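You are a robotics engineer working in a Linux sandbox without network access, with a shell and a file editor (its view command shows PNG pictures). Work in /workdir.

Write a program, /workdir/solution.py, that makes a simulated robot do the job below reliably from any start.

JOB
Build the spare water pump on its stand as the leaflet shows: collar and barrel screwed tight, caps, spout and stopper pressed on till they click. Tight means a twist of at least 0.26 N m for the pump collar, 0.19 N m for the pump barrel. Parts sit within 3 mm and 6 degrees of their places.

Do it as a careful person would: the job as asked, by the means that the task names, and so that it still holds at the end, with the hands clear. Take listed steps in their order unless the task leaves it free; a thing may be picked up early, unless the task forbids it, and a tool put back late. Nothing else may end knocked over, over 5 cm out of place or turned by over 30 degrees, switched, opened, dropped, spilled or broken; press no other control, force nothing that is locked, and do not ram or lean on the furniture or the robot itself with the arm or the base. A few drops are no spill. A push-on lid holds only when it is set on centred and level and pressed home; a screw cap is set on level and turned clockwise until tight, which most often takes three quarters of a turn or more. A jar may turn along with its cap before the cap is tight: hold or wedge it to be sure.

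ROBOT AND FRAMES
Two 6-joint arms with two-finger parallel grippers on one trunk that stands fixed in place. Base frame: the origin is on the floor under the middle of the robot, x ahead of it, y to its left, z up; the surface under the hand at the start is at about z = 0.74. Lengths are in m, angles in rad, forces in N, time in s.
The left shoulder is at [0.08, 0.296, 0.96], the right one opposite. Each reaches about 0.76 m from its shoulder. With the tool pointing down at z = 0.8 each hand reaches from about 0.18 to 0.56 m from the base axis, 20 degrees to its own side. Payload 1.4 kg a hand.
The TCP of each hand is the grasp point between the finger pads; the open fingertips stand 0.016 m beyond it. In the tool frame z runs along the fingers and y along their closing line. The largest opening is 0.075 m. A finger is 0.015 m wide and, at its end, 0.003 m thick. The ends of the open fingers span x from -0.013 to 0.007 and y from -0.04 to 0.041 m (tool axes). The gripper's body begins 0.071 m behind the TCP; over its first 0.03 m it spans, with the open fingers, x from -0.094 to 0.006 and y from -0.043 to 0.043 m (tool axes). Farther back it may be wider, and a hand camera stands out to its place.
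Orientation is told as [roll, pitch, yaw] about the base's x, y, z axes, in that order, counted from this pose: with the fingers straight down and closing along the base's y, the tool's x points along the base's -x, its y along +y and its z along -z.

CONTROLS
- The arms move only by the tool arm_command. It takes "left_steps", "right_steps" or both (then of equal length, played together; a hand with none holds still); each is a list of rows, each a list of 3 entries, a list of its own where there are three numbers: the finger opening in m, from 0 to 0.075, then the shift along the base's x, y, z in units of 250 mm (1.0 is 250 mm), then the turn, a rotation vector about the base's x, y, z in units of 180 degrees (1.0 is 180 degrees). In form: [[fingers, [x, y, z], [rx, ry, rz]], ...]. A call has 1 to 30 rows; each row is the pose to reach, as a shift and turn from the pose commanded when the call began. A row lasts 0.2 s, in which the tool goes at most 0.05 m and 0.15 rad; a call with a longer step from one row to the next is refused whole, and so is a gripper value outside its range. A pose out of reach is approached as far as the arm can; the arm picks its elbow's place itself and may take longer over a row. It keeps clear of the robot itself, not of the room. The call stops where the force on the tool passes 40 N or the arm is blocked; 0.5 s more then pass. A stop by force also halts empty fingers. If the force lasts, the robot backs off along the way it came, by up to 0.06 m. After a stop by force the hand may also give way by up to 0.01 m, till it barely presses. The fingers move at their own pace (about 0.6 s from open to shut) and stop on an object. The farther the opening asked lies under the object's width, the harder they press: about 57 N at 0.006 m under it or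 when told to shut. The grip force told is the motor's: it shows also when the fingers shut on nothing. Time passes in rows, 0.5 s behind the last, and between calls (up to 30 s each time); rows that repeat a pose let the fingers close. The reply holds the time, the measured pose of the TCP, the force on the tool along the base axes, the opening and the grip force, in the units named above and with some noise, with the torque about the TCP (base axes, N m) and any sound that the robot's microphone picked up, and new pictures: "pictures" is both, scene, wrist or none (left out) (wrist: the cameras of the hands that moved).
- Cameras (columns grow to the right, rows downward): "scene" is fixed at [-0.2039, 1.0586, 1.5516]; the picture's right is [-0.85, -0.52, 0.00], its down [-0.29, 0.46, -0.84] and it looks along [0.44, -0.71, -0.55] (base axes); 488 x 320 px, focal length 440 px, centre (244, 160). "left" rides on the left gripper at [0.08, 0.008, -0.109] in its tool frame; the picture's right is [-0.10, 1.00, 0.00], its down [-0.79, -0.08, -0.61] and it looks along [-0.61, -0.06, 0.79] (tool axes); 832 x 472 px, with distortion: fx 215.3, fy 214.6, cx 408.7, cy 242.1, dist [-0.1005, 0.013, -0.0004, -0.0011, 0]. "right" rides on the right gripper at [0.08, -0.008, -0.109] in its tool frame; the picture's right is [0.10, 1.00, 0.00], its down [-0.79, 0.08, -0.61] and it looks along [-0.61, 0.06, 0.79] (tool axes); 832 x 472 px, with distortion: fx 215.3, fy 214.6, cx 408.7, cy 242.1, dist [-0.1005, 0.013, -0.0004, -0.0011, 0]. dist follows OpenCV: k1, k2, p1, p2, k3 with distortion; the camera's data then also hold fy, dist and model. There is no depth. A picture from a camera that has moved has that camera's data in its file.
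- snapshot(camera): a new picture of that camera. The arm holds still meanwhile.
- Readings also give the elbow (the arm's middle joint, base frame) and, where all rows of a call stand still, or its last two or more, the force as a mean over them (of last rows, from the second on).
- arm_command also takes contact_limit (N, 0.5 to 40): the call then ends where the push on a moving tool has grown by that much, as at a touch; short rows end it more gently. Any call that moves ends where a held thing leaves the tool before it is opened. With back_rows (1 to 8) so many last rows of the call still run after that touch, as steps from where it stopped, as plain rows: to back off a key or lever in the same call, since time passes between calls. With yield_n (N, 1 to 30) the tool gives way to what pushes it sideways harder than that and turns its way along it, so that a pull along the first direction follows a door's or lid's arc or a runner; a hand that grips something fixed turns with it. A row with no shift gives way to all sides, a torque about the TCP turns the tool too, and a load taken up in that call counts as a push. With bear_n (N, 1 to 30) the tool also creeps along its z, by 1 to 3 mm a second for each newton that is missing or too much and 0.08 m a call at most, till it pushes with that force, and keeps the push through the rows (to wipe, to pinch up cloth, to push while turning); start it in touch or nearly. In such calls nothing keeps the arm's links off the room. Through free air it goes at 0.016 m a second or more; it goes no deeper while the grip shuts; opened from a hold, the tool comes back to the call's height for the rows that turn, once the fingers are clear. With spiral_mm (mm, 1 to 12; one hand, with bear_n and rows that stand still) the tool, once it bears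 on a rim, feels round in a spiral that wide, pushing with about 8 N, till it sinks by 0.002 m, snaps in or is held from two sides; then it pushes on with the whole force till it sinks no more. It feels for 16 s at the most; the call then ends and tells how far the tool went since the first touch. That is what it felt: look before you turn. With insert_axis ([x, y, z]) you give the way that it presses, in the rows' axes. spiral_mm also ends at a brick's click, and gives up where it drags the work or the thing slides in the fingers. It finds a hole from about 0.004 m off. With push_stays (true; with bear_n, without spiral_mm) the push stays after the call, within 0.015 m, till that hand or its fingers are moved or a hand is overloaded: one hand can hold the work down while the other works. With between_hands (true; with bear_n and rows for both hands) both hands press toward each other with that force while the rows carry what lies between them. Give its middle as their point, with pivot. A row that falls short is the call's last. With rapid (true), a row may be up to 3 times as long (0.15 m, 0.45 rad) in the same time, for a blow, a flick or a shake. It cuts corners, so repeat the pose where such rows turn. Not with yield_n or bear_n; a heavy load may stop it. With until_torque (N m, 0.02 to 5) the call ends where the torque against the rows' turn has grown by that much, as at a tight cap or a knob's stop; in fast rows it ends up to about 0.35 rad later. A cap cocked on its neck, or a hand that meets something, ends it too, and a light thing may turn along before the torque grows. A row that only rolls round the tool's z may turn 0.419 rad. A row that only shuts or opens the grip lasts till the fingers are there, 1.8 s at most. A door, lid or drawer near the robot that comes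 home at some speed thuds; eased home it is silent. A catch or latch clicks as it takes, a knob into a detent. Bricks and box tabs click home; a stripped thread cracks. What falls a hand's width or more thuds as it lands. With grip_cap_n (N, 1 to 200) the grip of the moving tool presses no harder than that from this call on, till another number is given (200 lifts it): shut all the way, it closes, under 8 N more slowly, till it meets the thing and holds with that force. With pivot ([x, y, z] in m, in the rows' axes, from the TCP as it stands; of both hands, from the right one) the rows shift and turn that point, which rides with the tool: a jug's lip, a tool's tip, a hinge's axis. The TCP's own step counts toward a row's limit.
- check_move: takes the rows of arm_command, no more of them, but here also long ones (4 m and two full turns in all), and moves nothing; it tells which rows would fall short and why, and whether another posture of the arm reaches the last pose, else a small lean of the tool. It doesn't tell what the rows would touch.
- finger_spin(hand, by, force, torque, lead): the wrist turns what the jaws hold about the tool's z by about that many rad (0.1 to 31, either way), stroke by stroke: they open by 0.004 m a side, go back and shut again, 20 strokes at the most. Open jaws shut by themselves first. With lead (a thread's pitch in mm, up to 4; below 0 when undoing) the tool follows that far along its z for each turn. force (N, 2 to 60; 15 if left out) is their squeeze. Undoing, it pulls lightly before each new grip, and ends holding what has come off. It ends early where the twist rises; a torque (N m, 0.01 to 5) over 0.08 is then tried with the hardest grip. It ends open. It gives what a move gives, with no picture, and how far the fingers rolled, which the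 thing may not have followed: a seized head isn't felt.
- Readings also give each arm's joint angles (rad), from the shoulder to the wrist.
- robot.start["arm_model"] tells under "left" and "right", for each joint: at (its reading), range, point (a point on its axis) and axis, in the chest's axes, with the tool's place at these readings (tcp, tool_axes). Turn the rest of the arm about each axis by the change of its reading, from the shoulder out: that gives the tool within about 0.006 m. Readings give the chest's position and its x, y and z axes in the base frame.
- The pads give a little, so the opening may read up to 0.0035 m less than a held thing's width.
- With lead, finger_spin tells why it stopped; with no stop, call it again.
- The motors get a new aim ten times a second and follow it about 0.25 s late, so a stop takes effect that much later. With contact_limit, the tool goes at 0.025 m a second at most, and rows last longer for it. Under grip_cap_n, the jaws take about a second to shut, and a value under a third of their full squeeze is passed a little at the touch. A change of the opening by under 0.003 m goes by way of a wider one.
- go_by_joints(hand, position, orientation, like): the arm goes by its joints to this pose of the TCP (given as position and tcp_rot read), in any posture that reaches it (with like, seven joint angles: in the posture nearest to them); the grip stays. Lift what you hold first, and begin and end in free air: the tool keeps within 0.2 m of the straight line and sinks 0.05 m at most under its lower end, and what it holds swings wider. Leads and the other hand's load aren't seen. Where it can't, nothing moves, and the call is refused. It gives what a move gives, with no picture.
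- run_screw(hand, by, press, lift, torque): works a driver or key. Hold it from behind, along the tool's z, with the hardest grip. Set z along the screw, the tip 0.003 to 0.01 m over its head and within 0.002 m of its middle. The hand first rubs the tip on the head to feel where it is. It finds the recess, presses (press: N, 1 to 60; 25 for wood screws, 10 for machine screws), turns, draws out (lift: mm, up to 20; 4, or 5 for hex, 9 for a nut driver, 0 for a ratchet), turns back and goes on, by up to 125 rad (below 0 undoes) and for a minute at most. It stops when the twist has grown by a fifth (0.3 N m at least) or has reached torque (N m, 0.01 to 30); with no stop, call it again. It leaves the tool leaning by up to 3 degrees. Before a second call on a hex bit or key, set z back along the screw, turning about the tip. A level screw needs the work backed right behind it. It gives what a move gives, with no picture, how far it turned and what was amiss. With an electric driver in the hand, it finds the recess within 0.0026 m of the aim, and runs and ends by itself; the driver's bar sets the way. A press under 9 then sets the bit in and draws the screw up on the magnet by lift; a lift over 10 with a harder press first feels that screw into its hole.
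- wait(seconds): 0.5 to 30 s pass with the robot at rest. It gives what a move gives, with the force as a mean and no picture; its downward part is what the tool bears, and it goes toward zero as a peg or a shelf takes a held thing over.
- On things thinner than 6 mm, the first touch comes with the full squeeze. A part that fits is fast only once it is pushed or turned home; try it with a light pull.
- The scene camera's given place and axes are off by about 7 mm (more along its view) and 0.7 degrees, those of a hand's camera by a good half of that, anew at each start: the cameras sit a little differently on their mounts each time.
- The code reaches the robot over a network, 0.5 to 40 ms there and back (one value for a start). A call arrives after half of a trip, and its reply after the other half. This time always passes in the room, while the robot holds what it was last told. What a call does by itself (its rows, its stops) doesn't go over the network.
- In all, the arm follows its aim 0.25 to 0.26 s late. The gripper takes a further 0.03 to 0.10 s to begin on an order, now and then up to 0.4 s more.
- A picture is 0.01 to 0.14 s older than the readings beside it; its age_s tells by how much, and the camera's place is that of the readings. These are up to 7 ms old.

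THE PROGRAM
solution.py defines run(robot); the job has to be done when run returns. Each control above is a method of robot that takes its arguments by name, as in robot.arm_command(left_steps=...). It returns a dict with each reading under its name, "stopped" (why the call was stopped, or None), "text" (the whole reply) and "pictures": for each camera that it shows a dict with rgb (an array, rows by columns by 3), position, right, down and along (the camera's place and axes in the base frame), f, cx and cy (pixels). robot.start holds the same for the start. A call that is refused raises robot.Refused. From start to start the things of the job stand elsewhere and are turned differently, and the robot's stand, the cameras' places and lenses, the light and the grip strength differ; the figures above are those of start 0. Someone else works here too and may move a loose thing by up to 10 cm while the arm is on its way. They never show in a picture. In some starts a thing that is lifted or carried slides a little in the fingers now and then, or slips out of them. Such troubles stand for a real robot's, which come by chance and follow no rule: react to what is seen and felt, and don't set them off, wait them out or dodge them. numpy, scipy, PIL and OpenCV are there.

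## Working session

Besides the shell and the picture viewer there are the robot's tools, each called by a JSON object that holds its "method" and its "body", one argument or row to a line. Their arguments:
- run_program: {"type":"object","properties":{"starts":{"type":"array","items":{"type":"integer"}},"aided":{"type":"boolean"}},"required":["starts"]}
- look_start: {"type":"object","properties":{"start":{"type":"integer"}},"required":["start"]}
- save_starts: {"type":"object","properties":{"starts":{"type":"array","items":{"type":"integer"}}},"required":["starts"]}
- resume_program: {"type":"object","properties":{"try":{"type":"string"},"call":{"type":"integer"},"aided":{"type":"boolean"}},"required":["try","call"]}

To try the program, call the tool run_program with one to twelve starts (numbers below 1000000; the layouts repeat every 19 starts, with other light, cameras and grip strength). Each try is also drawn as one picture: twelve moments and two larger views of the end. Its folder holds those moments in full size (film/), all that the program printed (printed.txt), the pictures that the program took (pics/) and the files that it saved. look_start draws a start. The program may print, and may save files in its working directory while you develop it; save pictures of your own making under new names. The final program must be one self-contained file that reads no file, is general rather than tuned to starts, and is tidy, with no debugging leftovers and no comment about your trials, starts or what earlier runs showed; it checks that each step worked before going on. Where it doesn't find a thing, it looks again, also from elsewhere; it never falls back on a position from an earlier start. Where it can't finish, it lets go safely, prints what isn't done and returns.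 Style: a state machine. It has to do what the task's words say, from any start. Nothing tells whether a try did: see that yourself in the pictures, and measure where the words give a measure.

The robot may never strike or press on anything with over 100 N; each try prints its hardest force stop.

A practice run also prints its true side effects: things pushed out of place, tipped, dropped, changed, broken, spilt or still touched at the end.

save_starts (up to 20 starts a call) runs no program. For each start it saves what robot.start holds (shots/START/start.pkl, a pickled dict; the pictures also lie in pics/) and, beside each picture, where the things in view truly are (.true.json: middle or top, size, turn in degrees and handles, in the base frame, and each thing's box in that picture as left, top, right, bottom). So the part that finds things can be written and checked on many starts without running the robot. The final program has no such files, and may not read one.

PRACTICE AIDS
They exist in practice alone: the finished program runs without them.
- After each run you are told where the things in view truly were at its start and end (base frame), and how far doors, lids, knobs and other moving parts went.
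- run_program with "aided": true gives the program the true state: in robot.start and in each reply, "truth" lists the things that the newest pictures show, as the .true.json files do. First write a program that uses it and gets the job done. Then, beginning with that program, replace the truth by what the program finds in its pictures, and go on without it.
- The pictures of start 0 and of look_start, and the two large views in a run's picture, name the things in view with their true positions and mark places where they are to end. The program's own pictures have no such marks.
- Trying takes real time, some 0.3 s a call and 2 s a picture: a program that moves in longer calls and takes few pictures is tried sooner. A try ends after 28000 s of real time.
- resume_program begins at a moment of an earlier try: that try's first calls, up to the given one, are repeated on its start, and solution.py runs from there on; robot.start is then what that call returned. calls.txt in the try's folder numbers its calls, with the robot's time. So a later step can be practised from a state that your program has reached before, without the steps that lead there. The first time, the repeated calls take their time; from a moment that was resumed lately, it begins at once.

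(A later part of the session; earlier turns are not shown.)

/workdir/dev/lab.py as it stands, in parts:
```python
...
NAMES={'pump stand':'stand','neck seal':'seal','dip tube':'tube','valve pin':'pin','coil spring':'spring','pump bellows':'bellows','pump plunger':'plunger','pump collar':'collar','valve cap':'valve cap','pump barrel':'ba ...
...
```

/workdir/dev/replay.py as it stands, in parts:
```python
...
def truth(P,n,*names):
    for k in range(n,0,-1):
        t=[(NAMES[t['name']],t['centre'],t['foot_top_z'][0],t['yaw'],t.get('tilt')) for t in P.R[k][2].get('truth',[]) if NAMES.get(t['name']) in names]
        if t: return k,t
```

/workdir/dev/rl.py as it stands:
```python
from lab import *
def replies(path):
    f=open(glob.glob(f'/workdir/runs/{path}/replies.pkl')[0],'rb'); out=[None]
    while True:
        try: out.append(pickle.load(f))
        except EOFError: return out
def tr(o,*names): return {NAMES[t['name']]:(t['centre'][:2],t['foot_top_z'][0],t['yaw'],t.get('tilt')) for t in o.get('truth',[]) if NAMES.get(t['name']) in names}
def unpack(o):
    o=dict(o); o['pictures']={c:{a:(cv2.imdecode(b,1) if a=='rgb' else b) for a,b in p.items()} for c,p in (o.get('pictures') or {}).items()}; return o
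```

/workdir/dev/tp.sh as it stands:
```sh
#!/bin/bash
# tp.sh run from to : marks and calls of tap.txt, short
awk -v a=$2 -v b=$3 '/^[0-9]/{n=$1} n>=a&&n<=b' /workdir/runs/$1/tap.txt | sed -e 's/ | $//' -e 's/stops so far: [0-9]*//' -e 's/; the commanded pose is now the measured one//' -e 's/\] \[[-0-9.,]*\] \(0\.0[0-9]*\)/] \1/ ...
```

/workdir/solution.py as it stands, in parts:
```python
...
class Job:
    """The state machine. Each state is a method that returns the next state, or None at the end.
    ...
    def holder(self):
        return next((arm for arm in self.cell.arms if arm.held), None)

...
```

View /workdir/v/a.png

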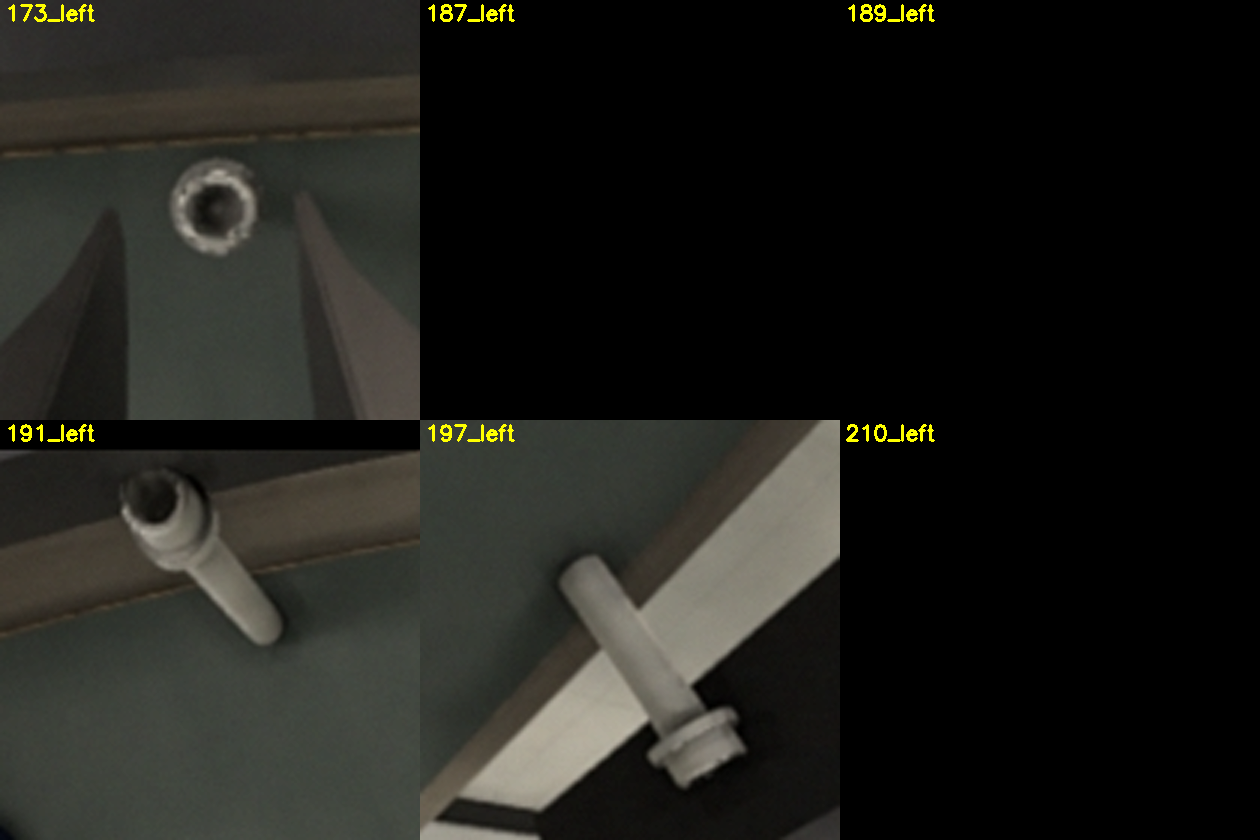

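```bash
cd /workdir; cat dev/forced.sh; cat dev/force1.py | head -30; cat > dev/force2.py <<'E'
_plan=Job.plan
def plan(self):
    if self.cell.parts["tube"] not in self.todo and not self.holder(): return None
    return _plan(self)
Job.plan=plan
_search=Job.search
def search(self):
    if self.searches>=2: return None
    return _search(self)
Job.search=search
E
dev/forced.sh 040 force2.py; tail -15 solution.py
```

```text
#!/bin/bash
cd /workdir; { cat src/*.py; echo; echo "import sys,time,pickle"; grep '^NAMES=' dev/lab.py; tail -n +2 dev/trace_.py; cat dev/$2; echo "def run(robot): traced(robot)"; } > solution.py
python -c "import solution"; mkdir -p ver/$1; cp src/*.py ver/$1/
import random
W=[0.0476,0.0306,0.0273]; random.shuffle(W); PREF=[random.choice([0,12,24,36,44,52]) for _ in W]; DONE=[0]
_any=Planner.anyhow
def anyhow(self,part):
    out=_any(self,part)
    if part.name=='collar' and DONE[0]<3:
        return [s._replace(cost=abs(pitch(s.hold)-PREF[DONE[0]])/10+0.5*self.spurned[s.arm,id(s.hold)] if abs(s.hold.width-W[DONE[0]])<1e-4 else s.cost+20) for s in out]
    if part.name in('seal','tube','pin','valve cap'):
        return [s._replace(cost=s.cost+(0 if pitch(s.hold)==-27 else 3)) for s in out]
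    return out
Planner.anyhow=anyhow
_plan=Job.plan
def plan(self):
    if self.todo and self.todo[0].name=='spring': self.park(*self.cell.arms); return None
    nxt=_plan(self)
    if self.todo[0].name=='collar' and not self.holder() and DONE[0]<2 and nxt==self.pick: self.errand=functools.partial(self.planner.aside,self.todo[0])
    return nxt
Job.plan=plan
_take=Job.take
def take(self,st):
    _take(self,st)
    if st.site.part.name=='collar': DONE[0]+=1; print('gap %.1f'%(1000*(st.arm.gap-st.hold.width)))
Job.take=take
Job.PATIENCE=25
    del G['print']
    out=''
    for b in brief: out+=b if len(b)==1 else ' '+b+(' ' if b[0]!='<' else '')
    print(out.replace('  ',' '),'calls',tap.n,'cpu %.0f mem %d'%(time.process_time(),resource.getrusage(0).ru_maxrss/1000))
_plan=Job.plan
def plan(self):
    if self.cell.parts["tube"] not in self.todo and not self.holder(): return None
    return _plan(self)
Job.plan=plan
_search=Job.search
def search(self):
    if self.searches>=2: return None
    return _search(self)
Job.search=search
def run(robot): traced(robot)
```

{"method": "run_program", "body": {
  "starts": [120,123,126,128],
  "aided": true
}}

```text
start 120: the program ran to its end; ended at 457 s after 175 calls; force stops 0; side effects: none; picture: runs/040_start120/film.png
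truly, at the start (base frame, m): pump stand middle [0.424, 0.084, 0.794], turned -162.0 degrees; neck seal middle [0.254, 0.483, 0.754], turned -113.0 degrees; dip tube middle [0.199, 0.345, 0.791], turned 72.0 degrees; valve pin middle [0.25, 0.1, 0.758], turned 18.0 degrees; coil spring middle [0.555, 0.356, 0.757], turned 159.0 degrees; pump bellows middle [0.425, -0.081, 0.769], turned 111.0 degrees; pump plunger middle [0.245, 0.011, 0.769], turned -104.0 degrees; pump collar middle [0.414, 0.521, 0.764], turned -72.0 degrees; valve cap middle [0.391, 0.433, 0.76], turned -16.0 degrees; pump barrel middle [0.208, -0.191, 0.774], turned -24.0 degrees; push cap middle [0.266, 0.167, 0.758], turned 40.0 degrees; pump spout middle [0.304, -0.14, 0.784], turned -90.0 degrees; vent stopper middle [0.474, -0.212, 0.761], turned -144.0 degrees; pump board middle [0.338, 0.1, 0.759], turned -90.0 degrees; pump leaflet middle [0.641, 0.083, 0.873], turned -93.0 degrees; white lead middle [0.444, -0.49, 0.743]
truly, at the end (base frame, m): pump stand middle [0.424, 0.084, 0.794], turned -162.0 degrees; dip tube middle [0.424, 0.083, 0.818], turned 158.0 degrees; valve pin middle [0.25, 0.1, 0.758], turned 18.0 degrees; coil spring middle [0.555, 0.356, 0.757], turned 159.0 degrees; pump bellows middle [0.425, -0.081, 0.769], turned 111.0 degrees; pump plunger middle [0.245, 0.011, 0.769], turned -104.0 degrees; pump collar middle [0.424, 0.086, 0.843], turned 175.0 degrees; valve cap middle [0.391, 0.433, 0.76], turned -16.0 degrees; pump barrel middle [0.208, -0.191, 0.774], turned -24.0 degrees; push cap middle [0.266, 0.167, 0.758], turned 40.0 degrees; pump spout middle [0.304, -0.14, 0.784], turned -90.0 degrees; vent stopper middle [0.474, -0.212, 0.761], turned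 -144.0 degrees; pump board middle [0.338, 0.1, 0.759], turned -90.0 degrees; pump leaflet middle [0.641, 0.083, 0.873], turned -93.0 degrees
 seal:L0 u colla:L0 ussssss tube:L-27 urr calls 175 cpu 67 mem 204

start 123: the program ran to its end; ended at 670 s after 252 calls; force stops 0; side effects: none; picture: runs/040_start123/film.png
truly, at the start (base frame, m): pump stand middle [0.488, 0.2, 0.794], turned -90.0 degrees; neck seal middle [0.509, 0.585, 0.754], turned 75.0 degrees; dip tube middle [0.592, 0.503, 0.791], turned 90.0 degrees; valve pin middle [0.57, 0.288, 0.758], turned -54.0 degrees; coil spring middle [0.362, 0.265, 0.766], turned 141.0 degrees; pump bellows middle [0.42, -0.19, 0.769], turned 55.0 degrees; pump plunger middle [0.657, -0.142, 0.76], turned -160.0 degrees; pump collar middle [0.367, 0.578, 0.766], turned -44.0 degrees; valve cap middle [0.523, 0.31, 0.76], turned -17.0 degrees; pump barrel middle [0.485, -0.096, 0.774], turned -16.0 degrees; push cap middle [0.365, 0.085, 0.758], turned -125.0 degrees; pump spout middle [0.404, -0.04, 0.784], turned -90.0 degrees; vent stopper middle [0.481, -0.001, 0.761], turned 112.0 degrees; pump board middle [0.438, 0.2, 0.759], turned -90.0 degrees; white lead middle [0.544, -0.39, 0.743]
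truly, at the end (base frame, m): pump stand middle [0.384, 0.082, 0.794], turned -94.0 degrees; dip tube middle [0.384, 0.082, 0.818], turned -73.0 degrees; valve pin middle [0.57, 0.288, 0.758], turned -54.0 degrees; coil spring middle [0.362, 0.265, 0.766], turned 141.0 degrees; pump bellows middle [0.42, -0.19, 0.769], turned 55.0 degrees; pump plunger middle [0.657, -0.142, 0.76], turned -160.0 degrees; pump collar middle [0.383, 0.081, 0.843], turned -53.0 degrees; valve cap middle [0.523, 0.31, 0.76], turned -17.0 degrees; pump barrel middle [0.485, -0.096, 0.774], turned -16.0 degrees; push cap middle [0.394, 0.361, 0.758], turned -80.0 degrees; pump spout middle [0.404, -0.04, 0.784], turned -90.0 degrees; vent stopper middle [0.481, -0.001, 0.761], turned 112.0 degrees; pump board middle [0.438, 0.2, 0.759], turned -90.0 degrees; pump leaflet middle [0.739, 0.141, 0.873], turned -90.0 degrees
 push :L0 SLIDE stand:L0 seal:L0 u colla:L0 ussssss tube:L36 <170 The tube was not at its place; found it again.> <170 Setback: the tube has moved.> tube:L36 <179 Setback: the fingers didn't close on the tube.> SEARCH tube:L-50 tube:L12 u calls 252 cpu 120 mem 214

start 126: the program ran to its end; ended at 714 s after 269 calls; force stops 0; side effects: none; picture: runs/040_start126/film.png
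truly, at the start (base frame, m): pump stand middle [0.526, -0.077, 0.794], turned -1.0 degrees; neck seal middle [0.461, 0.302, 0.754], turned 84.0 degrees; dip tube middle [0.565, 0.399, 0.791], turned 28.0 degrees; valve pin middle [0.459, 0.388, 0.758], turned -138.0 degrees; coil spring middle [0.352, 0.221, 0.766], turned 164.0 degrees; pump bellows middle [0.358, -0.005, 0.769], turned -167.0 degrees; pump plunger middle [0.414, -0.186, 0.769], turned -81.0 degrees; pump collar middle [0.383, 0.402, 0.766], turned -103.0 degrees; valve cap middle [0.321, 0.116, 0.76], turned 93.0 degrees; pump barrel middle [0.522, -0.287, 0.774], turned -26.0 degrees; push cap middle [0.492, -0.419, 0.755], turned 147.0 degrees; pump spout middle [0.403, -0.24, 0.784], turned -90.0 degrees; vent stopper middle [0.311, -0.178, 0.761], turned -138.0 degrees; pump board middle [0.438, 0.0, 0.759], turned -90.0 degrees
truly, at the end (base frame, m): pump stand middle [0.414, -0.069, 0.794], turned -8.0 degrees; dip tube middle [0.415, -0.07, 0.818], turned -32.0 degrees; coil spring middle [0.352, 0.221, 0.766], turned 164.0 degrees; pump bellows middle [0.428, 0.035, 0.769], turned -167.0 degrees; pump plunger middle [0.414, -0.186, 0.769], turned -81.0 degrees; pump collar middle [0.413, -0.068, 0.843], turned -122.0 degrees; pump barrel middle [0.522, -0.287, 0.774], turned -26.0 degrees; push cap middle [0.492, -0.419, 0.755], turned 147.0 degrees; pump spout middle [0.403, -0.24, 0.784], turned -90.0 degrees; vent stopper middle [0.311, -0.178, 0.761], turned -138.0 degrees; pump board middle [0.438, 0.0, 0.759], turned -90.0 degrees; pump leaflet middle [0.757, -0.016, 0.873], turned -96.0 degrees; white plug middle [0.635, -0.554, 0.747], turned -90.0 degrees
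 bello:L0 <16 The bellows was not at its place; found it again.> <16 Setback: the bellows has moved.> SLIDE stand:R24 seal:L0 urrr colla:L24 <80 Setback: the collar slipped out of the fingers.> SEARCH colla:L24 ussssss tube:L24 urrrr <243 Setback: the tube doesn't go in.>u calls 269 cpu 97 mem 213

start 128: the program ran to its end; ended at 694 s after 264 calls; force stops 0; side effects: none; picture: runs/040_start128/film.png
truly, at the start (base frame, m): pump stand middle [0.555, -0.014, 0.794], turned -165.0 degrees; neck seal middle [0.353, 0.087, 0.754], turned -133.0 degrees; dip tube middle [0.436, 0.404, 0.791], turned -63.0 degrees; valve pin middle [0.549, 0.146, 0.758], turned -180.0 degrees; coil spring middle [0.632, 0.276, 0.766], turned -142.0 degrees; pump bellows middle [0.505, -0.404, 0.769], turned -171.0 degrees; pump plunger middle [0.355, -0.277, 0.769], turned 101.0 degrees; pump collar middle [0.571, 0.423, 0.763], turned -129.0 degrees; valve cap middle [0.583, 0.21, 0.76], turned -120.0 degrees; pump barrel middle [0.4, -0.16, 0.774], turned 179.0 degrees; push cap middle [0.616, -0.164, 0.758], turned 128.0 degrees; pump spout middle [0.453, -0.242, 0.784], turned -89.0 degrees; vent stopper middle [0.39, -0.017, 0.761], turned -71.0 degrees; pump board middle [0.483, -0.002, 0.759], turned -89.0 degrees
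truly, at the end (base frame, m): pump stand middle [0.423, -0.114, 0.794], turned -160.0 degrees; dip tube middle [0.422, -0.115, 0.818], turned -128.0 degrees; valve pin middle [0.549, 0.146, 0.758], turned -180.0 degrees; coil spring middle [0.632, 0.276, 0.766], turned -142.0 degrees; pump bellows middle [0.505, -0.404, 0.769], turned -171.0 degrees; pump plunger middle [0.355, -0.277, 0.769], turned 101.0 degrees; pump collar middle [0.421, -0.113, 0.843], turned -124.0 degrees; valve cap middle [0.583, 0.21, 0.76], turned -120.0 degrees; pump barrel middle [0.437, 0.076, 0.774], turned -151.0 degrees; push cap middle [0.616, -0.164, 0.758], turned 128.0 degrees; pump spout middle [0.453, -0.242, 0.784], turned -89.0 degrees; vent stopper middle [0.39, -0.017, 0.761], turned -71.0 degrees; pump board middle [0.483, -0.002, 0.759], turned -89.0 degrees; white lead middle [0.594, -0.59, 0.743]; white plug middle [0.685, -0.554, 0.747], turned -90.0 degrees; pump leaflet middle [0.798, 0.1, 0.873], turned -88.0 degrees
 barre:R24 SLIDE stand:R36 seal:R0 <51 Setback: the fingers didn't close on the seal.> SEARCH seal:R24 ur colla:L24 ussss <179 Setback: something is in the way of the right hand.>s <186 Setback: the collar stands otherwise than it seemed.>sss tube:L36 u calls 264 cpu 90 mem 214
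```

```bash
cd /workdir; grep -n "take tube" runs/040_start120/tap.txt; awk '/take tube/{f=1} f{print; if(++n>22) exit}' runs/040_start120/tap.txt | sed -e 's/stops so far: [0-9]*//' | cut -c1-200; echo; dev/tp.sh 040_start123 165 182 220
```

```text
211:## take tube:L-27 open 18 cost 1.6
## take tube:L-27 open 18 cost 1.6
141 left_=13 [0.2041,0.3453,0.8733] [-0.7,0.4,1.4] [-0.05,0.03,-0.01] 0.0389 | 
142 camer=left  | 
## see l finge 0.35 holde 0.06 colla 0.73 tube 0.76 stand 0.38 push  0.47 plung 0.50 
143 left_=13 [0.201,0.3472,0.8697] [-1.2,-0.4,-0.3] [-0.01,-0.06,-0.01] 0.0389 | 
## settle (-0.4,0.3,0.3) lag (0.7,0.1,1.2)
144 left_=17 [0.2005,0.3468,0.8393] [-1.2,0.2,-0.1] [0.01,-0.03,0.03] 0.0389 | 
## settle (-1.0,-0.1,-0.4) lag (1.1,0.2,1.4)
145 left_=3 grip_=30 [0.2001,0.3468,0.8398] [-0.6,1.0,0.4] [-0.02,0.01,0.0] 0.0196 | 
146 left_=7 [0.2022,0.3467,0.8675] [2.9,0.1,-1.4] [0.02,-0.02,-0.02] 0.0196 | 
147 camer=left  | 
## see l finge 0.29 holde 0.06 colla 0.70 tube 0.65 stand 0.35 push  0.42 plung 0.48  inhand(-1.0,-0.1,12.1) p-28.0
## STATE fit tube
148 left_=30 [0.3797,0.1667,1.0157] [-4.7,0.6,-2.0] [0.14,-0.05,-0.04] 0.0196 | 
149 left_=7 [0.4222,0.0899,0.9604] [-3.2,0.6,-1.1] [0.02,0.03,-0.02] 0.0196 | 
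150 camer=left  | 
## see l finge 0.30 holde 0.36 stand 0.10 colla 0.85 tube 0.63 spout 0.69 plung 0.62  seat(-3.1,6.4,91.0) t0.8 inhand(-1.4,0.0,13.0) p-28.3
151 right=21 [0.4501,-0.0282,0.9426] [-3.7,-1.4,-0.3] [-0.03,0.0,-0.06] 0.0302 | 
152 camer=right  | 
## see r finge 0.85 stand 0.35 colla 0.59 tube 0.52 plung 0.59 push  0.54 sprin 0.19  seat(-3.0,6.6,93.2) t1.0 inhand(-0.6,0.1,11.6) p-28.4
153 left_=16 [0.425,0.0846,0.9384] [-2.9,0.7,-0.6] [0.0,-0.05,-0.04] 0.0196 | 
154 left_=13 [0.4247,0.0843,0.9376] [1.6,-0.3,-1.8] [-0.07,-0.03,-0.04] 0.0196 | 
## settle (-0.3,-0.1,-2.1) lag (1.2,0.1,3.1)

165 left_=3 [0.3858,0.0813,0.8496] [-1.1,0.8,-0.1] 0.075
166 left_=9 [0.3857,0.0815,0.8801] [-3.1,2.7,-0.2] 0.075
## STATE check collar
## see l finge 0.49 spout 0.77 stand 0.28 colla 0.93 holde 0.46 barre 0.93 bello 0.78  seat(0.2,0.2,-0.0) t0.8
## PRINT The collar is in place.
168 left_=16 [0.2933,0.4631,1.0198] [2.3,0.4,0.3] 0.075
## STATE pick tube
## take tube:L36 open 18 cost 0.6
169 left_=12 [0.5989,0.5168,0.8708] [-2.1,-1.3,1.4] 0.0395
## PRINT The tube was not at its place; found it again.
## PRINT Setback: the tube has moved.
## STATE recover tube
171 left_=13 [0.2938,0.4622,1.0209] [1.1,0.0,0.8] 0.0395
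## STATE pick tube
## take tube:L36 open 18 cost 0.6
172 left_=12 [0.5967,0.5016,0.871] [-3.6,-1.9,0.2] 0.0395
## see l finge 0.95 pin 0.83 tube 0.69 
174 left_=13 [0.5983,0.5029,0.8644] [2.2,0.1,0.7] 0.0395
## settle (-0.4,0.9,-2.4) lag (1.1,-0.5,2.9)
175 left_=17 [0.5998,0.5026,0.8389] [0.7,0.8,0.0] 0.0395
176 left_=13 [0.5982,0.501,0.8368] [2.5,0.3,0.4] 0.0395
177 left_=13 [0.5973,0.5007,0.8337] [-2.1,-0.9,-0.7] 0.0395
178 left_=13 [0.5995,0.5026,0.8395] [4.0,1.5,0.6] 0.0395
## settle (0.3,0.5,2.4) lag (1.5,0.2,3.5)
179 left_=3 grip_=30 [0.5995,0.5025,0.8394] [2.5,0.5,0.1] 0.0
## PRINT Setback: the fingers didn't close on the tube.
## STATE recover tube
180 left_=1 [0.5995,0.5025,0.8394] [2.3,1.0,-0.7] 0.0
181 left_=3 [0.5993,0.5029,0.8394] [0.4,0.4,1.3] 0.0138
182 left_=8 [0.5987,0.5021,0.8602] [-0.1,-0.8,-1.1] 0.0138
## STATE search tube
```

```bash
cd /workdir; dev/tp.sh 040_start126 70 81 220; echo; dev/tp.sh 040_start128 43 53 220; echo; dev/tp.sh 040_start128 172 187 220
```

```text
70 right=18 [0.2923,-0.4602,1.0217] [2.1,-1.2,1.3] 0.0303
## STATE pick collar
## take colla:L24 open 18 cost 0.4
71 left_=10 [0.381,0.4072,0.8289] [1.2,0.9,1.1] 0.0747
## see l finge 0.85 tube 0.59 sprin 0.47 colla 0.83 holde 0.29 stand 0.38 bello 0.58 
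73 left_=13 [0.3799,0.4023,0.8221] [-0.4,-0.2,-0.5] 0.0747
## settle (-1.3,-1.1,1.8) lag (1.9,-0.4,2.5)
74 left_=21 [0.3798,0.4026,0.771] [0.4,-0.2,-1.4] 0.0747
75 left_=13 [0.3836,0.404,0.773] [-0.5,0.0,0.3] 0.0747
76 left_=13 [0.381,0.4031,0.7698] [-0.4,-1.0,-0.8] 0.0747
## settle (0.4,-0.9,-0.6) lag (0.7,0.0,1.1)
77 left_=3 grip_=50 [0.3812,0.4029,0.7699] [-0.8,1.0,-0.4] 0.0565
78 left_=11 [0.3778,0.402,0.815] [-1.5,-0.3,-2.1] 0.0565
## see l finge 0.77 tube 0.69 sprin 0.46 colla 0.55 stand 0.39 bello 0.60 seal 0.69  inhand(-0.8,-0.1,9.6) p24.2
## STATE fit collar
80 left_=18 [0.426,0.3308,0.8705] [4.1,-0.8,-0.4] 0.0 | stopped in row 7 (left hand): the held thing left the tool
## PRINT Setback: the collar slipped out of the fingers.
## STATE recover collar
81 left_=1 [0.4259,0.3308,0.8705] [1.5,0.4,-0.3] 0.0

43 right=3 [0.4175,-0.1127,0.8401] [0.9,0.7,-1.1] 0.0659
44 right=9 [0.4166,-0.1135,0.873] [-0.2,0.3,-0.8] 0.0659
## see r finge 0.76 spout 0.68 holde 0.21 stand 0.43 barre 0.81 seal 0.80 push  0.60 
46 right=19 [0.2926,-0.4593,1.0176] [0.1,1.6,-2.4] 0.0659
## STATE arrange stand
## STATE pick seal
## take seal:R0 open 18 cost 0.2
47 right=28 [0.351,0.0996,0.8172] [-0.5,0.4,1.1] 0.0659
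## see r finge 0.68 barre 0.90 tube 0.24 seal 0.92 colla 0.57 stopp 0.90 sprin 0.31 
49 right=13 [0.3492,0.098,0.8045] [-1.6,-3.3,-0.8] 0.0659
## settle (0.2,-0.1,1.3) lag (0.8,0.5,2.8)
50 right=17 [0.3493,0.0987,0.7766] [1.0,1.9,-0.1] 0.0659
## settle (0.6,0.1,0.1) lag (0.6,0.6,2.7)
51 right=3 grip_=30 [0.3498,0.0992,0.777] [-0.2,-0.7,-0.3] 0.0002
## PRINT Setback: the fingers didn't close on the seal.
## STATE recover seal
52 right=1 [0.3503,0.0996,0.7787] [-2.3,-2.9,0.4] 0.0002
53 right=3 [0.3508,0.0998,0.7798] [-1.5,-1.4,-0.9] 0.014

172 right=29 until=0.3 [0.4236,-0.1116,0.8526] [4.2,1.0,4.2] 0.0554
173 right=2 [0.4231,-0.1114,0.8526] [-1.2,-1.1,-0.4] 0.0554
174 right=3 [0.4229,-0.1109,0.8526] [-1.0,-1.0,-0.6] 0.0749
## STATE screw collar
175 right=8 [0.4211,-0.1117,0.877] [0.6,-0.8,-1.3] 0.0749
176 right=25 [0.4187,-0.1153,0.8812] [3.2,2.2,0.8] 0.0748
177 right=1 [0.4188,-0.115,0.8817] [2.9,0.9,0.6] 0.075
## see r finge 0.52 stand 0.18 spout 0.68 colla 0.70 holde 0.30 barre 0.88 plung 0.62  seat(-0.3,0.4,2.1) t0.9
179 right=21 [0.4219,-0.1278,0.8629] [-2.2,2.6,3.1] 0.0751
## PRINT Setback: something is in the way of the right hand.
## STATE recover collar
180 right=4 [0.4218,-0.1253,0.8636] [-0.1,0.4,2.1] 0.0751
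181 right=3 [0.4213,-0.1248,0.8638] [0.2,-1.0,-0.3] 0.0751
182 right=8 [0.4204,-0.1254,0.8893] [1.2,0.4,-0.7] 0.0751
183 right=30 [0.3379,-0.4228,0.9925] [2.9,-0.2,0.4] 0.0751
184 right=10 [0.2933,-0.461,1.0181] [1.7,0.1,0.5] 0.0751
## STATE screw collar
185 right=21 [0.4213,-0.1114,0.8909] [-3.4,-2.3,-0.6] 0.0751
## see r finge 0.56 stand 0.25 spout 0.76 colla 0.86 holde 0.45 barre 0.83 push  0.70  seat(-0.3,0.2,2.1) t0.8
## PRINT Setback: the collar stands otherwise than it seemed.
## STATE recover collar
187 right=20 [0.2926,-0.4607,1.0195] [2.1,-0.4,0.4] 0.0751
## STATE screw collar
```

```bash
cd /workdir/dev; cat > t93.py <<'E'
from replay import *
def show(run,ns,name):
    R=replies(run)
    for k in range(ns[0],ns[1]):
        t=[t for t in (R[k][2].get('truth') or []) if NAMES.get(t['name'])==name]
        if t: print(k,R[k][0],{a:b for a,b in t[0].items() if a in('centre','tilt','foot_top_z','yaw')})
show('040_start123',(1,215),'tube')
show('040_start128',(44,62),'seal')
show('040_start126',(70,100),'collar')
E
python t93.py | cut -c1-170 | awk '{k=$3$4$5$6} k!=p{print} {p=k}'
```

```text
1 arm_command {'centre': [0.592, 0.503, 0.791], 'yaw': 90.0, 'tilt': 0, 'foot_top_z': [0.749, 0.833]}
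179 arm_command {'centre': [0.538, 0.499, 0.76], 'yaw': 98.0, 'tilt': 85, 'foot_top_z': [0.74, 0.779]}
207 arm_command {'centre': [0.538, 0.499, 0.761], 'yaw': 100.0, 'tilt': 87, 'foot_top_z': [0.742, 0.781]}
208 arm_command {'centre': [0.535, 0.498, 0.793], 'yaw': 100.0, 'tilt': 86, 'foot_top_z': [0.773, 0.813]}
210 arm_command {'centre': [0.345, 0.231, 0.905], 'yaw': 10.0, 'tilt': 32, 'foot_top_z': [0.859, 0.951]}
211 arm_command {'centre': [0.306, 0.21, 0.829], 'yaw': -18.0, 'tilt': 3, 'foot_top_z': [0.786, 0.872]}
213 arm_command {'centre': [0.303, 0.213, 0.8], 'yaw': -19.0, 'tilt': 0, 'foot_top_z': [0.758, 0.842]}
214 arm_command {'centre': [0.303, 0.214, 0.791], 'yaw': -20.0, 'tilt': 0, 'foot_top_z': [0.749, 0.833]}
44 arm_command {'centre': [0.353, 0.087, 0.754], 'yaw': -133.0, 'tilt': 0, 'foot_top_z': [0.749, 0.76]}
49 arm_command {'centre': [0.372, 0.146, 0.754], 'yaw': -132.0, 'tilt': 0, 'foot_top_z': [0.749, 0.76]}
70 arm_command {'centre': [0.383, 0.402, 0.766], 'yaw': -103.0, 'tilt': 0, 'foot_top_z': [0.749, 0.783]}
77 arm_command {'centre': [0.383, 0.401, 0.766], 'yaw': -103.0, 'tilt': 2, 'foot_top_z': [0.749, 0.784]}
78 arm_command {'centre': [0.379, 0.399, 0.811], 'yaw': -103.0, 'tilt': 2, 'foot_top_z': [0.793, 0.83]}
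80 arm_command {'centre': [0.374, 0.391, 0.766], 'yaw': -102.0, 'tilt': 0, 'foot_top_z': [0.749, 0.783]}
```

```bash
cd /workdir; cat src/30_vision.py
```

```text
# ---------------------------------------------------------------- estimation

class Belief:
    """A Kalman filter over the poses of all frames and the errors of both arms."""

    def __init__(self):
        self.spread = np.zeros((0, 0))
        self.members = []

    def add(self, member, sigma):
        """Give a new member its slot in the state."""
        size = len(self.spread)
        member.belief, member.slot = self, slice(size, size + len(sigma))
        self.members.append(member)
        self.spread = np.pad(self.spread, (0, len(sigma)))
        self.forget(member, sigma)

    def forget(self, member, sigma):
        self.spread[member.slot, :] = self.spread[:, member.slot] = 0
        self.loosen(member, sigma)

    def loosen(self, member, sigma, pivot=None):
        """Doubt a member more; a frame's turns are about its origin, or about a pivot in it."""
        root = np.diag(sigma) if pivot is None else adjoint(pose(t=pivot)) * sigma
        self.spread[member.slot, member.slot] += root @ root.T

    def fade(self, frame, share, sigma):
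        """Keep only a share of what is known about a small pose error that changes as things move."""
        frame.local = pose(turn(share * rotvec(frame.local[:3, :3])), share * frame.local[:3, 3])
        self.spread[frame.slot, :] *= share
        self.spread[:, frame.slot] *= share
        self.loosen(frame, sigma * np.sqrt(1 - share ** 2))

    def nudge(self, step):
        for member in self.members:
            member.nudge(step[member.slot])

    def solve(self, information, pull, moved):
        """The total change of the state, given evidence taken after a change of `moved`."""
        system = np.eye(len(moved)) + information @ self.spread
        return self.spread @ np.linalg.solve(system, pull + information @ moved)

    def learn(self, information):
        """Narrow the spread by some evidence."""
        spread = np.linalg.solve(np.eye(len(self.spread)) + self.spread @ information, self.spread)
        self.spread = (spread + spread.T) / 2

    def observe(self, rates, misses, sigma):
        """Take in measurements that differ from the belief by `misses`."""
        rates = rates / np.reshape(sigma, (-1, 1))
        self.nudge(self.solve(rates.T @ rates, rates.T @ (misses / sigma), np.zeros(len(self.spread))))
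        self.learn(rates.T @ rates)


def doubt(across, along=None, lean=0.0, spin=0.0):
    """Standard deviations of a frame (mm, degrees): across and along its z, leaning, spinning."""
    along = across if along is None else along
    return np.array([across * MM, across * MM, along * MM, lean * DEG, lean * DEG, spin * DEG])


class Frame:
    """A pose in the belief, relative to a parent frame or to the base."""

    def __init__(self, belief, parent=None, local=None, sigma=np.zeros(6)):
        self.parent, self.local = parent, np.eye(4) if local is None else local
        belief.add(self, sigma)

    def put(self, parent, local, sigma):
        """Set the frame anew, forgetting what was known about it."""
        self.parent, self.local = parent, local
        self.belief.forget(self, sigma)

    def attach(self, parent, sigma=np.zeros(6)):
        """Give the frame a new parent without moving it, and doubt its place a little more."""
        change = np.eye(len(self.belief.spread))
        change[self.slot] = adjoint(inverse(self.pose())) @ (self.rates() - parent.rates())
        self.belief.spread = change @ self.belief.spread @ change.T
        self.parent, self.local = parent, inverse(parent.pose()) @ self.pose()
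        self.belief.loosen(self, sigma)

    def nudge(self, step):
        self.local = self.local @ pose(turn(step[3:]), step[:3])

    def pose(self):
        return self.parent.pose() @ self.local if self.parent else self.local

    def place(self):
        return self.pose()[:3, 3]

    def frozen(self, parent):
        """A copy that stays where the frame is now, as seen from `parent`."""
        still = copy.copy(self)
        still.parent, still.local = parent, inverse(parent.pose()) @ self.pose()
        return still

    def rates(self):
        """How the frame moves in the base frame as the belief's state changes."""
        rates = self.parent.rates() if self.parent else np.zeros((6, len(self.belief.spread)))
        rates[:, self.slot] += adjoint(self.pose())
        return rates


class Camera(Frame):
    """The frame of a hand's camera, and the colour in which it last saw the board."""

    board_colour = None


class Body(Frame):
    """A frame with a shape and a colour.

    Its outline is true to `blur` pixels and to a share `scaling` of its size, and matches by `least` or more."""

    def __init__(self, belief, name, solids, tint, parent=None, blur=0.15, scaling=0.0):
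        super().__init__(belief, parent)
        self.name, self.tint, self.blur, self.scaling, self.known = name, tint, blur, scaling, False
        self.least = 0.14 if name == "stand" else 0.22
        self.shape(solids)

    def shape(self, solids):
        self.solids = solids
        corners = np.vstack([solid.hull for solid in solids])
        self.middle = (corners.min(0) + corners.max(0)) / 2
        self.size = np.linalg.norm(corners - self.middle, axis=1).max()

    def skin(self):
        return np.vstack([solid.skin(5 * MM) for solid in self.solids])


class Part(Body):
    """A body that is handled.

    `rests` are its stable poses, the upright one first; `misses` are the places where it was looked for in vain."""

    def __init__(self, belief, name, parent):
        super().__init__(belief, name, *SHAPES[name], parent, *RAGGED.get(name, ()))
        self.round, self.misses = len(self.solids) == 1, []
        self.core = self.skin if name == "spout" else self.solids[0].skin(5 * MM)
        self.radius = self.core[self.core[:, 2] < self.core[:, 2].min() + MM, 0].max()
        self.rests = [np.eye(4)]
        if name != "stand":
            self.find_rests()

    def find_rests(self):
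        """Add a pose for each clearly different face of the hull that the part's middle stands firmly over."""
        centre, planes = self.core.mean(0), ConvexHull(self.core).equations
        heights = -(planes[:, :3] @ centre + planes[:, 3])
        stable = ((centre + planes[:, :3] * heights[:, None]) @ planes[:, :3].T + planes[:, 3]).max(1) < 1e-6
        stable &= heights < 0.95 * np.linalg.norm(self.core - centre, axis=1).max()
        for *down, offset in planes[stable][heights[stable].argsort()]:
            down = np.array(down if self.name == "spout" else [np.hypot(*down[:2]), 0, down[2]])
            if all(down @ rest[2, :3] > -0.8 for rest in self.rests):
                rest = pose(turn(swing(down + [1e-6, 0, 0], -UP)), (0, 0, -offset))
                self.rests.append(pose(t=-carry(rest, self.middle) * [1, 1, 0]) @ rest)

    def put(self, parent, local, sigma):
        """As for any frame, but with the doubts told along the parent's axes."""
        super().put(parent, local, np.sqrt(sigma.reshape(2, 3) ** 2 @ local[:3, :3] ** 2).ravel())


# ---------------------------------------------------------------- pictures

SHIFTS = grid(*[np.linspace(-0.024, 0.024, 33)] * 2)


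def camera_pose(picture):
    u, _, v = np.linalg.svd(np.column_stack([picture[key] for key in ("right", "down", "along")]))
    return pose(u @ v, picture["position"])


def sample(image, pixels):
    pixels = pixels.astype(np.float32)
    return np.float32(cv2.remap(image, pixels[..., 0], pixels[..., 1], cv2.INTER_CUBIC,
                                borderMode=cv2.BORDER_REPLICATE))


def hidden(eye, points, bodies):
    """Which points lie behind any of the bodies; the camera's own housing hides nothing."""
    length, way = np.linalg.norm(eye - points, axis=1) - 0.045, unit(eye - points)
    behind = np.zeros(len(points), bool)
    for body in bodies:
        T = body.pose()
        offset = carry(T, body.middle) - points
        nearest = np.clip((offset * way).sum(1), 0, length)[:, None] * way
        near = (np.linalg.norm(offset - nearest, axis=1) < body.size) & ~behind
        if near.any():
            start, ray = carry(inverse(T), points[near]), way[near] @ T[:3, :3]
            behind[near] = np.min([solid.hit(start, ray) for solid in body.solids], axis=0) < length[near]
    return behind


class Outline:
    """Visible edge points of a body, of a `total` that it shows when nothing hides it.

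    Each has a pixel, a normal and colour weights; edges of the opposite contrast count by `reverse`."""

    def __init__(self, points, pixels, normals, tints, reverse, total):
        self.points, self.pixels, self.normals = points, pixels, normals
        self.tints, self.reverse, self.total = tints, reverse, total

    def __len__(self):
        return len(self.points)


class View:
    """One picture and the frame of the camera that took it."""

    RANGE = 0.62

    def __init__(self, picture, camera):
        self.image = np.ascontiguousarray(picture["rgb"])
        self.camera = camera
        self.focal = np.array([picture["f"], picture.get("fy", picture["f"])])
        self.centre = np.array([picture["cx"], picture["cy"]])
        self.lens = np.array(picture.get("dist", np.zeros(5)), float)

    def local_pixels(self, p):
        """The pixels of points given in the camera's frame."""
        x, y = (p[..., k] / np.maximum(p[..., 2], MM) for k in (0, 1))
        k1, k2, p1, p2, _ = self.lens
        r2 = x * x + y * y
        k = 1 + k1 * r2 + k2 * r2 * r2
        return np.stack([x * k + 2 * p1 * x * y + p2 * (r2 + 2 * x * x),
                         y * k + p1 * (r2 + 2 * y * y) + 2 * p2 * x * y], -1) * self.focal + self.centre

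    def pixels(self, points):
        return self.local_pixels(carry(inverse(self.camera.pose()), points))

    def covers(self, points, border=5):
        """Which points lie in the picture, and near enough to be of use."""
        p = carry(inverse(self.camera.pose()), points)
        pixels = self.local_pixels(p)
        inside = ((pixels > border) & (pixels < np.array(self.image.shape[1::-1]) - 1 - border)).all(-1)
        return inside & (p[..., 2] > 0.4 * np.linalg.norm(p, axis=-1)) & (np.linalg.norm(p, axis=-1) < self.RANGE)

    def hidden(self, points, bodies):
        return hidden(self.camera.place(), points, bodies)

    def shows(self, points, blockers):
        """Which points are in the picture and not hidden."""
        flat = points.reshape(-1, 3)
        seen = self.covers(flat)
        seen[seen] = ~self.hidden(flat[seen], blockers)
        return seen.reshape(points.shape[:-1])

    def outline(self, body, others=(), spacing=2.5):
        """The edges that the body should show where it is believed to be, `spacing` pixels apart."""
        T, eye = body.pose(), self.camera.place()
        step = spacing * max(np.linalg.norm(carry(T, body.middle) - eye), 0.08) / self.focal[0]
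        pieces = [solid.contour(carry(inverse(T), eye), step) for solid in body.solids]
        tints = np.vstack([np.tile(body.tint if solid.tint is None else solid.tint, (len(piece[0]), 1))
                           for solid, piece in zip(body.solids, pieces)])
        points, along, out = (np.vstack(column) @ T[:3, :3].T for column in zip(*pieces))
        points += T[:3, 3]
        keep = ~self.hidden(points, [body])
        total = keep.sum()
        keep &= self.covers(points) & (np.linalg.norm(np.cross(along, unit(eye - points)), axis=1) > 0.25)
        keep[keep] = ~self.hidden(points[keep], [other for other in others if other is not body])
        points, along, out = points[keep], along[keep], out[keep]
        pixels = self.pixels(points)
        normals = unit(self.pixels(points + 1e-4 * along) - pixels)[:, ::-1] * [1, -1]
        normals *= np.sign(((self.pixels(points + 1e-4 * out) - pixels) * normals).sum(1))[:, None]
        aloft = body.tint == LIGHT and type(body.parent) is Frame    # then anything may be behind it
        return Outline(points, pixels, normals, tints[keep], 0.8 if aloft else 0.15, total)

    def edges(self, outline, reach):
        """For each outline point the offset (pixels) and strength of the likeliest edge along its normal."""
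        steps = np.arange(-reach - 1, reach + 1.01, 0.5)
        across = steps[None, :, None] * outline.normals[:, None]
        sideways = outline.normals[:, ::-1] * [1, -1]
        colours = sum(sample(self.image, (outline.pixels + k * sideways)[:, None] + across) for k in (-1, 0, 1)) / 3
        level = (colours * outline.tints[:, None]).sum(2)
        fall = level[:, :-2] - level[:, 2:]
        fall = np.maximum(fall, -outline.reverse * fall)
        peak = (fall[:, 1:-1] >= fall[:, :-2]) & (fall[:, 1:-1] >= fall[:, 2:])
        merit = peak * np.sqrt(fall[:, 1:-1]) * np.exp(-0.5 * (steps[2:-2] / (0.8 * reach)) ** 2)
        best, rows = merit.argmax(1) + 1, np.arange(len(outline))
        a, b, c = (fall[rows, best + k] for k in (-1, 0, 1))
        offset = steps[1:-1][best] + np.clip(0.25 * (a - c) / np.minimum(a - 2 * b + c, -1e-6), -0.25, 0.25)
        return offset, b * (merit.max(1) > 0)

    def matches(self, outline, reach, likeness=None):
        """How well the outline fits the picture (up to 1) for each shift of up to `reach` pixels.

        With an image of how like the body each pixel's colour is, only edges of that colour count."""
        pick = np.unique(np.linspace(0, len(outline) - 1, 120).astype(int))
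        pixels = np.rint(outline.pixels[pick]).astype(int)
        corner, size = pixels.min(0) - reach - 3, np.ptp(pixels, axis=0) + 2 * reach + 7

        def patch(image):
            return cv2.GaussianBlur(cv2.getRectSubPix(image, size, corner + (size - 1) / 2, patchType=cv2.CV_32F),
                                    (0, 0), 0.8)

        def slope(tint):
            level, trust = patch(self.image) @ np.float32(tint), 1
            if likeness is not None:
                like = patch(likeness)
                level, trust = level + 0.1 * like, ramp(cv2.dilate(like, np.ones((5, 5))), -60, 130) ** (1 / 3)
            fall = np.stack([cv2.Sobel(level, -1, 1, 0), cv2.Sobel(level, -1, 0, 1)]) / -8
            return trust * fall / np.sqrt((fall ** 2).sum(0) + 3.0 ** 2)

        tints = list(map(tuple, outline.tints[pick].tolist()))
        slopes, side = {tint: slope(tint) for tint in set(tints)}, 2 * reach + 1
        score = np.zeros((side, side), np.float32)
        for (u, v), normal, tint in zip(pixels - corner - reach, outline.normals[pick].tolist(), tints):
            across, down = slopes[tint][:, v:v + side, u:u + side]
            cosine = across * normal[0] + down * normal[1]
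            cosine = np.maximum(cosine, -outline.reverse * cosine)
            score += cosine * cosine * cosine
        return score / len(pick)

    def drift(self, bodies, others):
        """The level shift at which some bodies together show clearly better than near their places, if there is one."""
        total, count = np.zeros(SHIFTS.shape[:2]), 0
        for body in bodies:
            outline = self.outline(body, others)
            if len(outline) > 12:
                middle = outline.points.mean(0)
                moves = self.pixels(middle + SHIFTS) - self.pixels(middle)
                reach = int(min(np.abs(moves).max(), 50)) + 2
                total += len(outline) * sample(cv2.dilate(self.matches(outline, reach), np.ones((3, 3))), moves + reach)
                count += len(outline)
        near = total[np.linalg.norm(SHIFTS, axis=2) < 3.2 * MM].max()
        if count > 100 and total.max() > near + 0.08 * count:
            return SHIFTS[np.unravel_index(total.argmax(), total.shape)]
        return None

    def levers(self, points, directions):
        """Pixels that each point goes along its direction for a small motion in the base frame."""
        pixels = self.pixels(points)
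        gain = np.stack([((self.pixels(points + 1e-6 * axis) - pixels) * directions).sum(1) / 1e-6
                         for axis in np.eye(3)], 1)
        return np.hstack([gain, np.cross(points, gain)])

    def relative_rates(self, body):
        return body.rates() - self.camera.rates()

    def clear(self, body, others):
        """Whether the body is near, well inside the picture and hardly hidden."""
        outline, sight = self.outline(body, others), carry(inverse(self.camera.pose()), body.place())
        return len(outline) > 0.7 * outline.total and np.linalg.norm(sight) < min(0.36, 1.6 * sight[2])

    def upturned(self, body, others):
        """Whether a body with an open foot is the other way round: the opening shows dark inside a bright rim."""
        eye = carry(inverse(body.pose()), self.camera.place())
        top = eye[2] > body.middle[2]
        end = 2 * top * body.middle
        rings = carry(body.pose(), end + np.multiply.outer([0.2, 0.45, 0.65, 0.935], body.radius * RING))
        if abs(unit(eye - end)[2]) < 0.4 or self.shows(rings, set(others) - {body}).mean() < 0.7:
            return False
        light = np.log(sample(self.image, self.pixels(rings)).mean(2) + 4)
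        contrast = np.median(light[-1]) - np.median(light[:-1])
        return contrast > 0.3 if top else contrast < 0.1

    def locate(self, body, others):
        """Move the belief to the body's outline, if that is where the belief allows; tells how well it shows."""
        outline = self.outline(body, others)
        if len(outline) < max(12, 0.2 * outline.total):
            return None
        belief = body.belief
        rates = self.levers(np.tile(outline.points.mean(0), (2, 1)), np.eye(2)) @ self.relative_rates(body)
        spread = rates @ belief.spread @ rates.T + np.eye(2)
        reach = int(min(64, 3.5 * np.sqrt(spread.diagonal().max()) + 1))
        shifts = np.dstack(np.meshgrid(*[np.arange(-reach, reach + 1)] * 2))
        distance = (shifts @ np.linalg.inv(spread) * shifts).sum(2)
        score = self.matches(outline, reach)
        best = np.unravel_index((score - 0.008 * distance).argmax(), score.shape)
        if score[best] > body.least and reach > 6:
            belief.observe(rates, shifts[best], 1.5)
        return score[best]

    def choose(self, body, places, others, margin, least=0.0, reach=10):
        """Move the body to the one of some places in its parent's frame that shows clearly better than its own.

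        Tells whether there was one."""
        places, scores, shares = [body.local] + places, [], []
        for body.local in places:
            outline = self.outline(body, others)
            shares.append(len(outline) / max(outline.total, 1))
            scores.append(self.matches(outline, reach).max() if len(outline) > 12 and shares[-1] > 0.2 else 0)
        scores = scores * ramp(np.array(shares), 0, 0.9 * shares[0] + 0.01)
        better = scores[0] > 0 and scores.max() > max(least, scores[0] + margin)
        body.local = places[scores.argmax() if better else 0]
        return better

    def evidence(self, body, others, reach):
        """What the edges near the body's outline say: information, pull, and the share that agrees."""
        outline = self.outline(body, others)
        if len(outline) < 8:
            return 0, 0, 0.0
        offset, strength = self.edges(outline, reach)
        weight = np.minimum(strength / 15, 1) ** 2 / (1 + (offset / (0.3 * reach)) ** 2) ** 2 / max(0.5, reach - 4) ** 2
        middle = outline.points.mean(0)
        rates = adjoint(pose(t=-middle)) @ self.relative_rates(body)
        levers = np.column_stack([self.levers(outline.points, outline.normals) @ adjoint(pose(t=middle)),
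                                  np.ones(len(outline))])
        information, pull = levers.T @ (levers * weight[:, None]), levers.T @ (weight * offset)
        # No outline is trusted beyond a slight shift, turn, scaling and swelling of all its edges.
        sight = middle - self.camera.place()
        blur = body.blur * np.linalg.norm(sight) / self.focal[0]
        slack = np.diag([blur] * 3 + [max(0.1 * DEG, blur / body.size)] * 3 + [body.blur]) ** 2
        slack[:3, :3] += np.outer(sight, sight) * body.scaling ** 2
        damp = np.linalg.inv(np.eye(7) + information @ slack)
        agreed = np.mean((np.abs(offset) < 1) & (strength > 4))
        return rates.T @ (damp @ information)[:6, :6] @ rates, rates.T @ (damp @ pull)[:6], agreed

    def fit(self, bodies, others, reaches=(4, 3, 2.5, 2, 1.5)):
        """Bring the belief in line with the bodies' outlines; tells how much of each agrees."""
        belief = self.camera.belief
        moved, agreed = np.zeros(len(belief.spread)), {}
        for reach in reaches:
            information, pull = np.zeros_like(belief.spread), np.zeros_like(moved)
            for body in bodies:
                more, harder, agreed[body] = self.evidence(body, others, reach)
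                if reach > 2 or agreed[body] > 0.35:
                    information, pull = information + more, pull + harder
            total = belief.solve(information, pull, moved)
            belief.nudge(total - moved)
            moved = total
        belief.learn(information)
        return agreed
```

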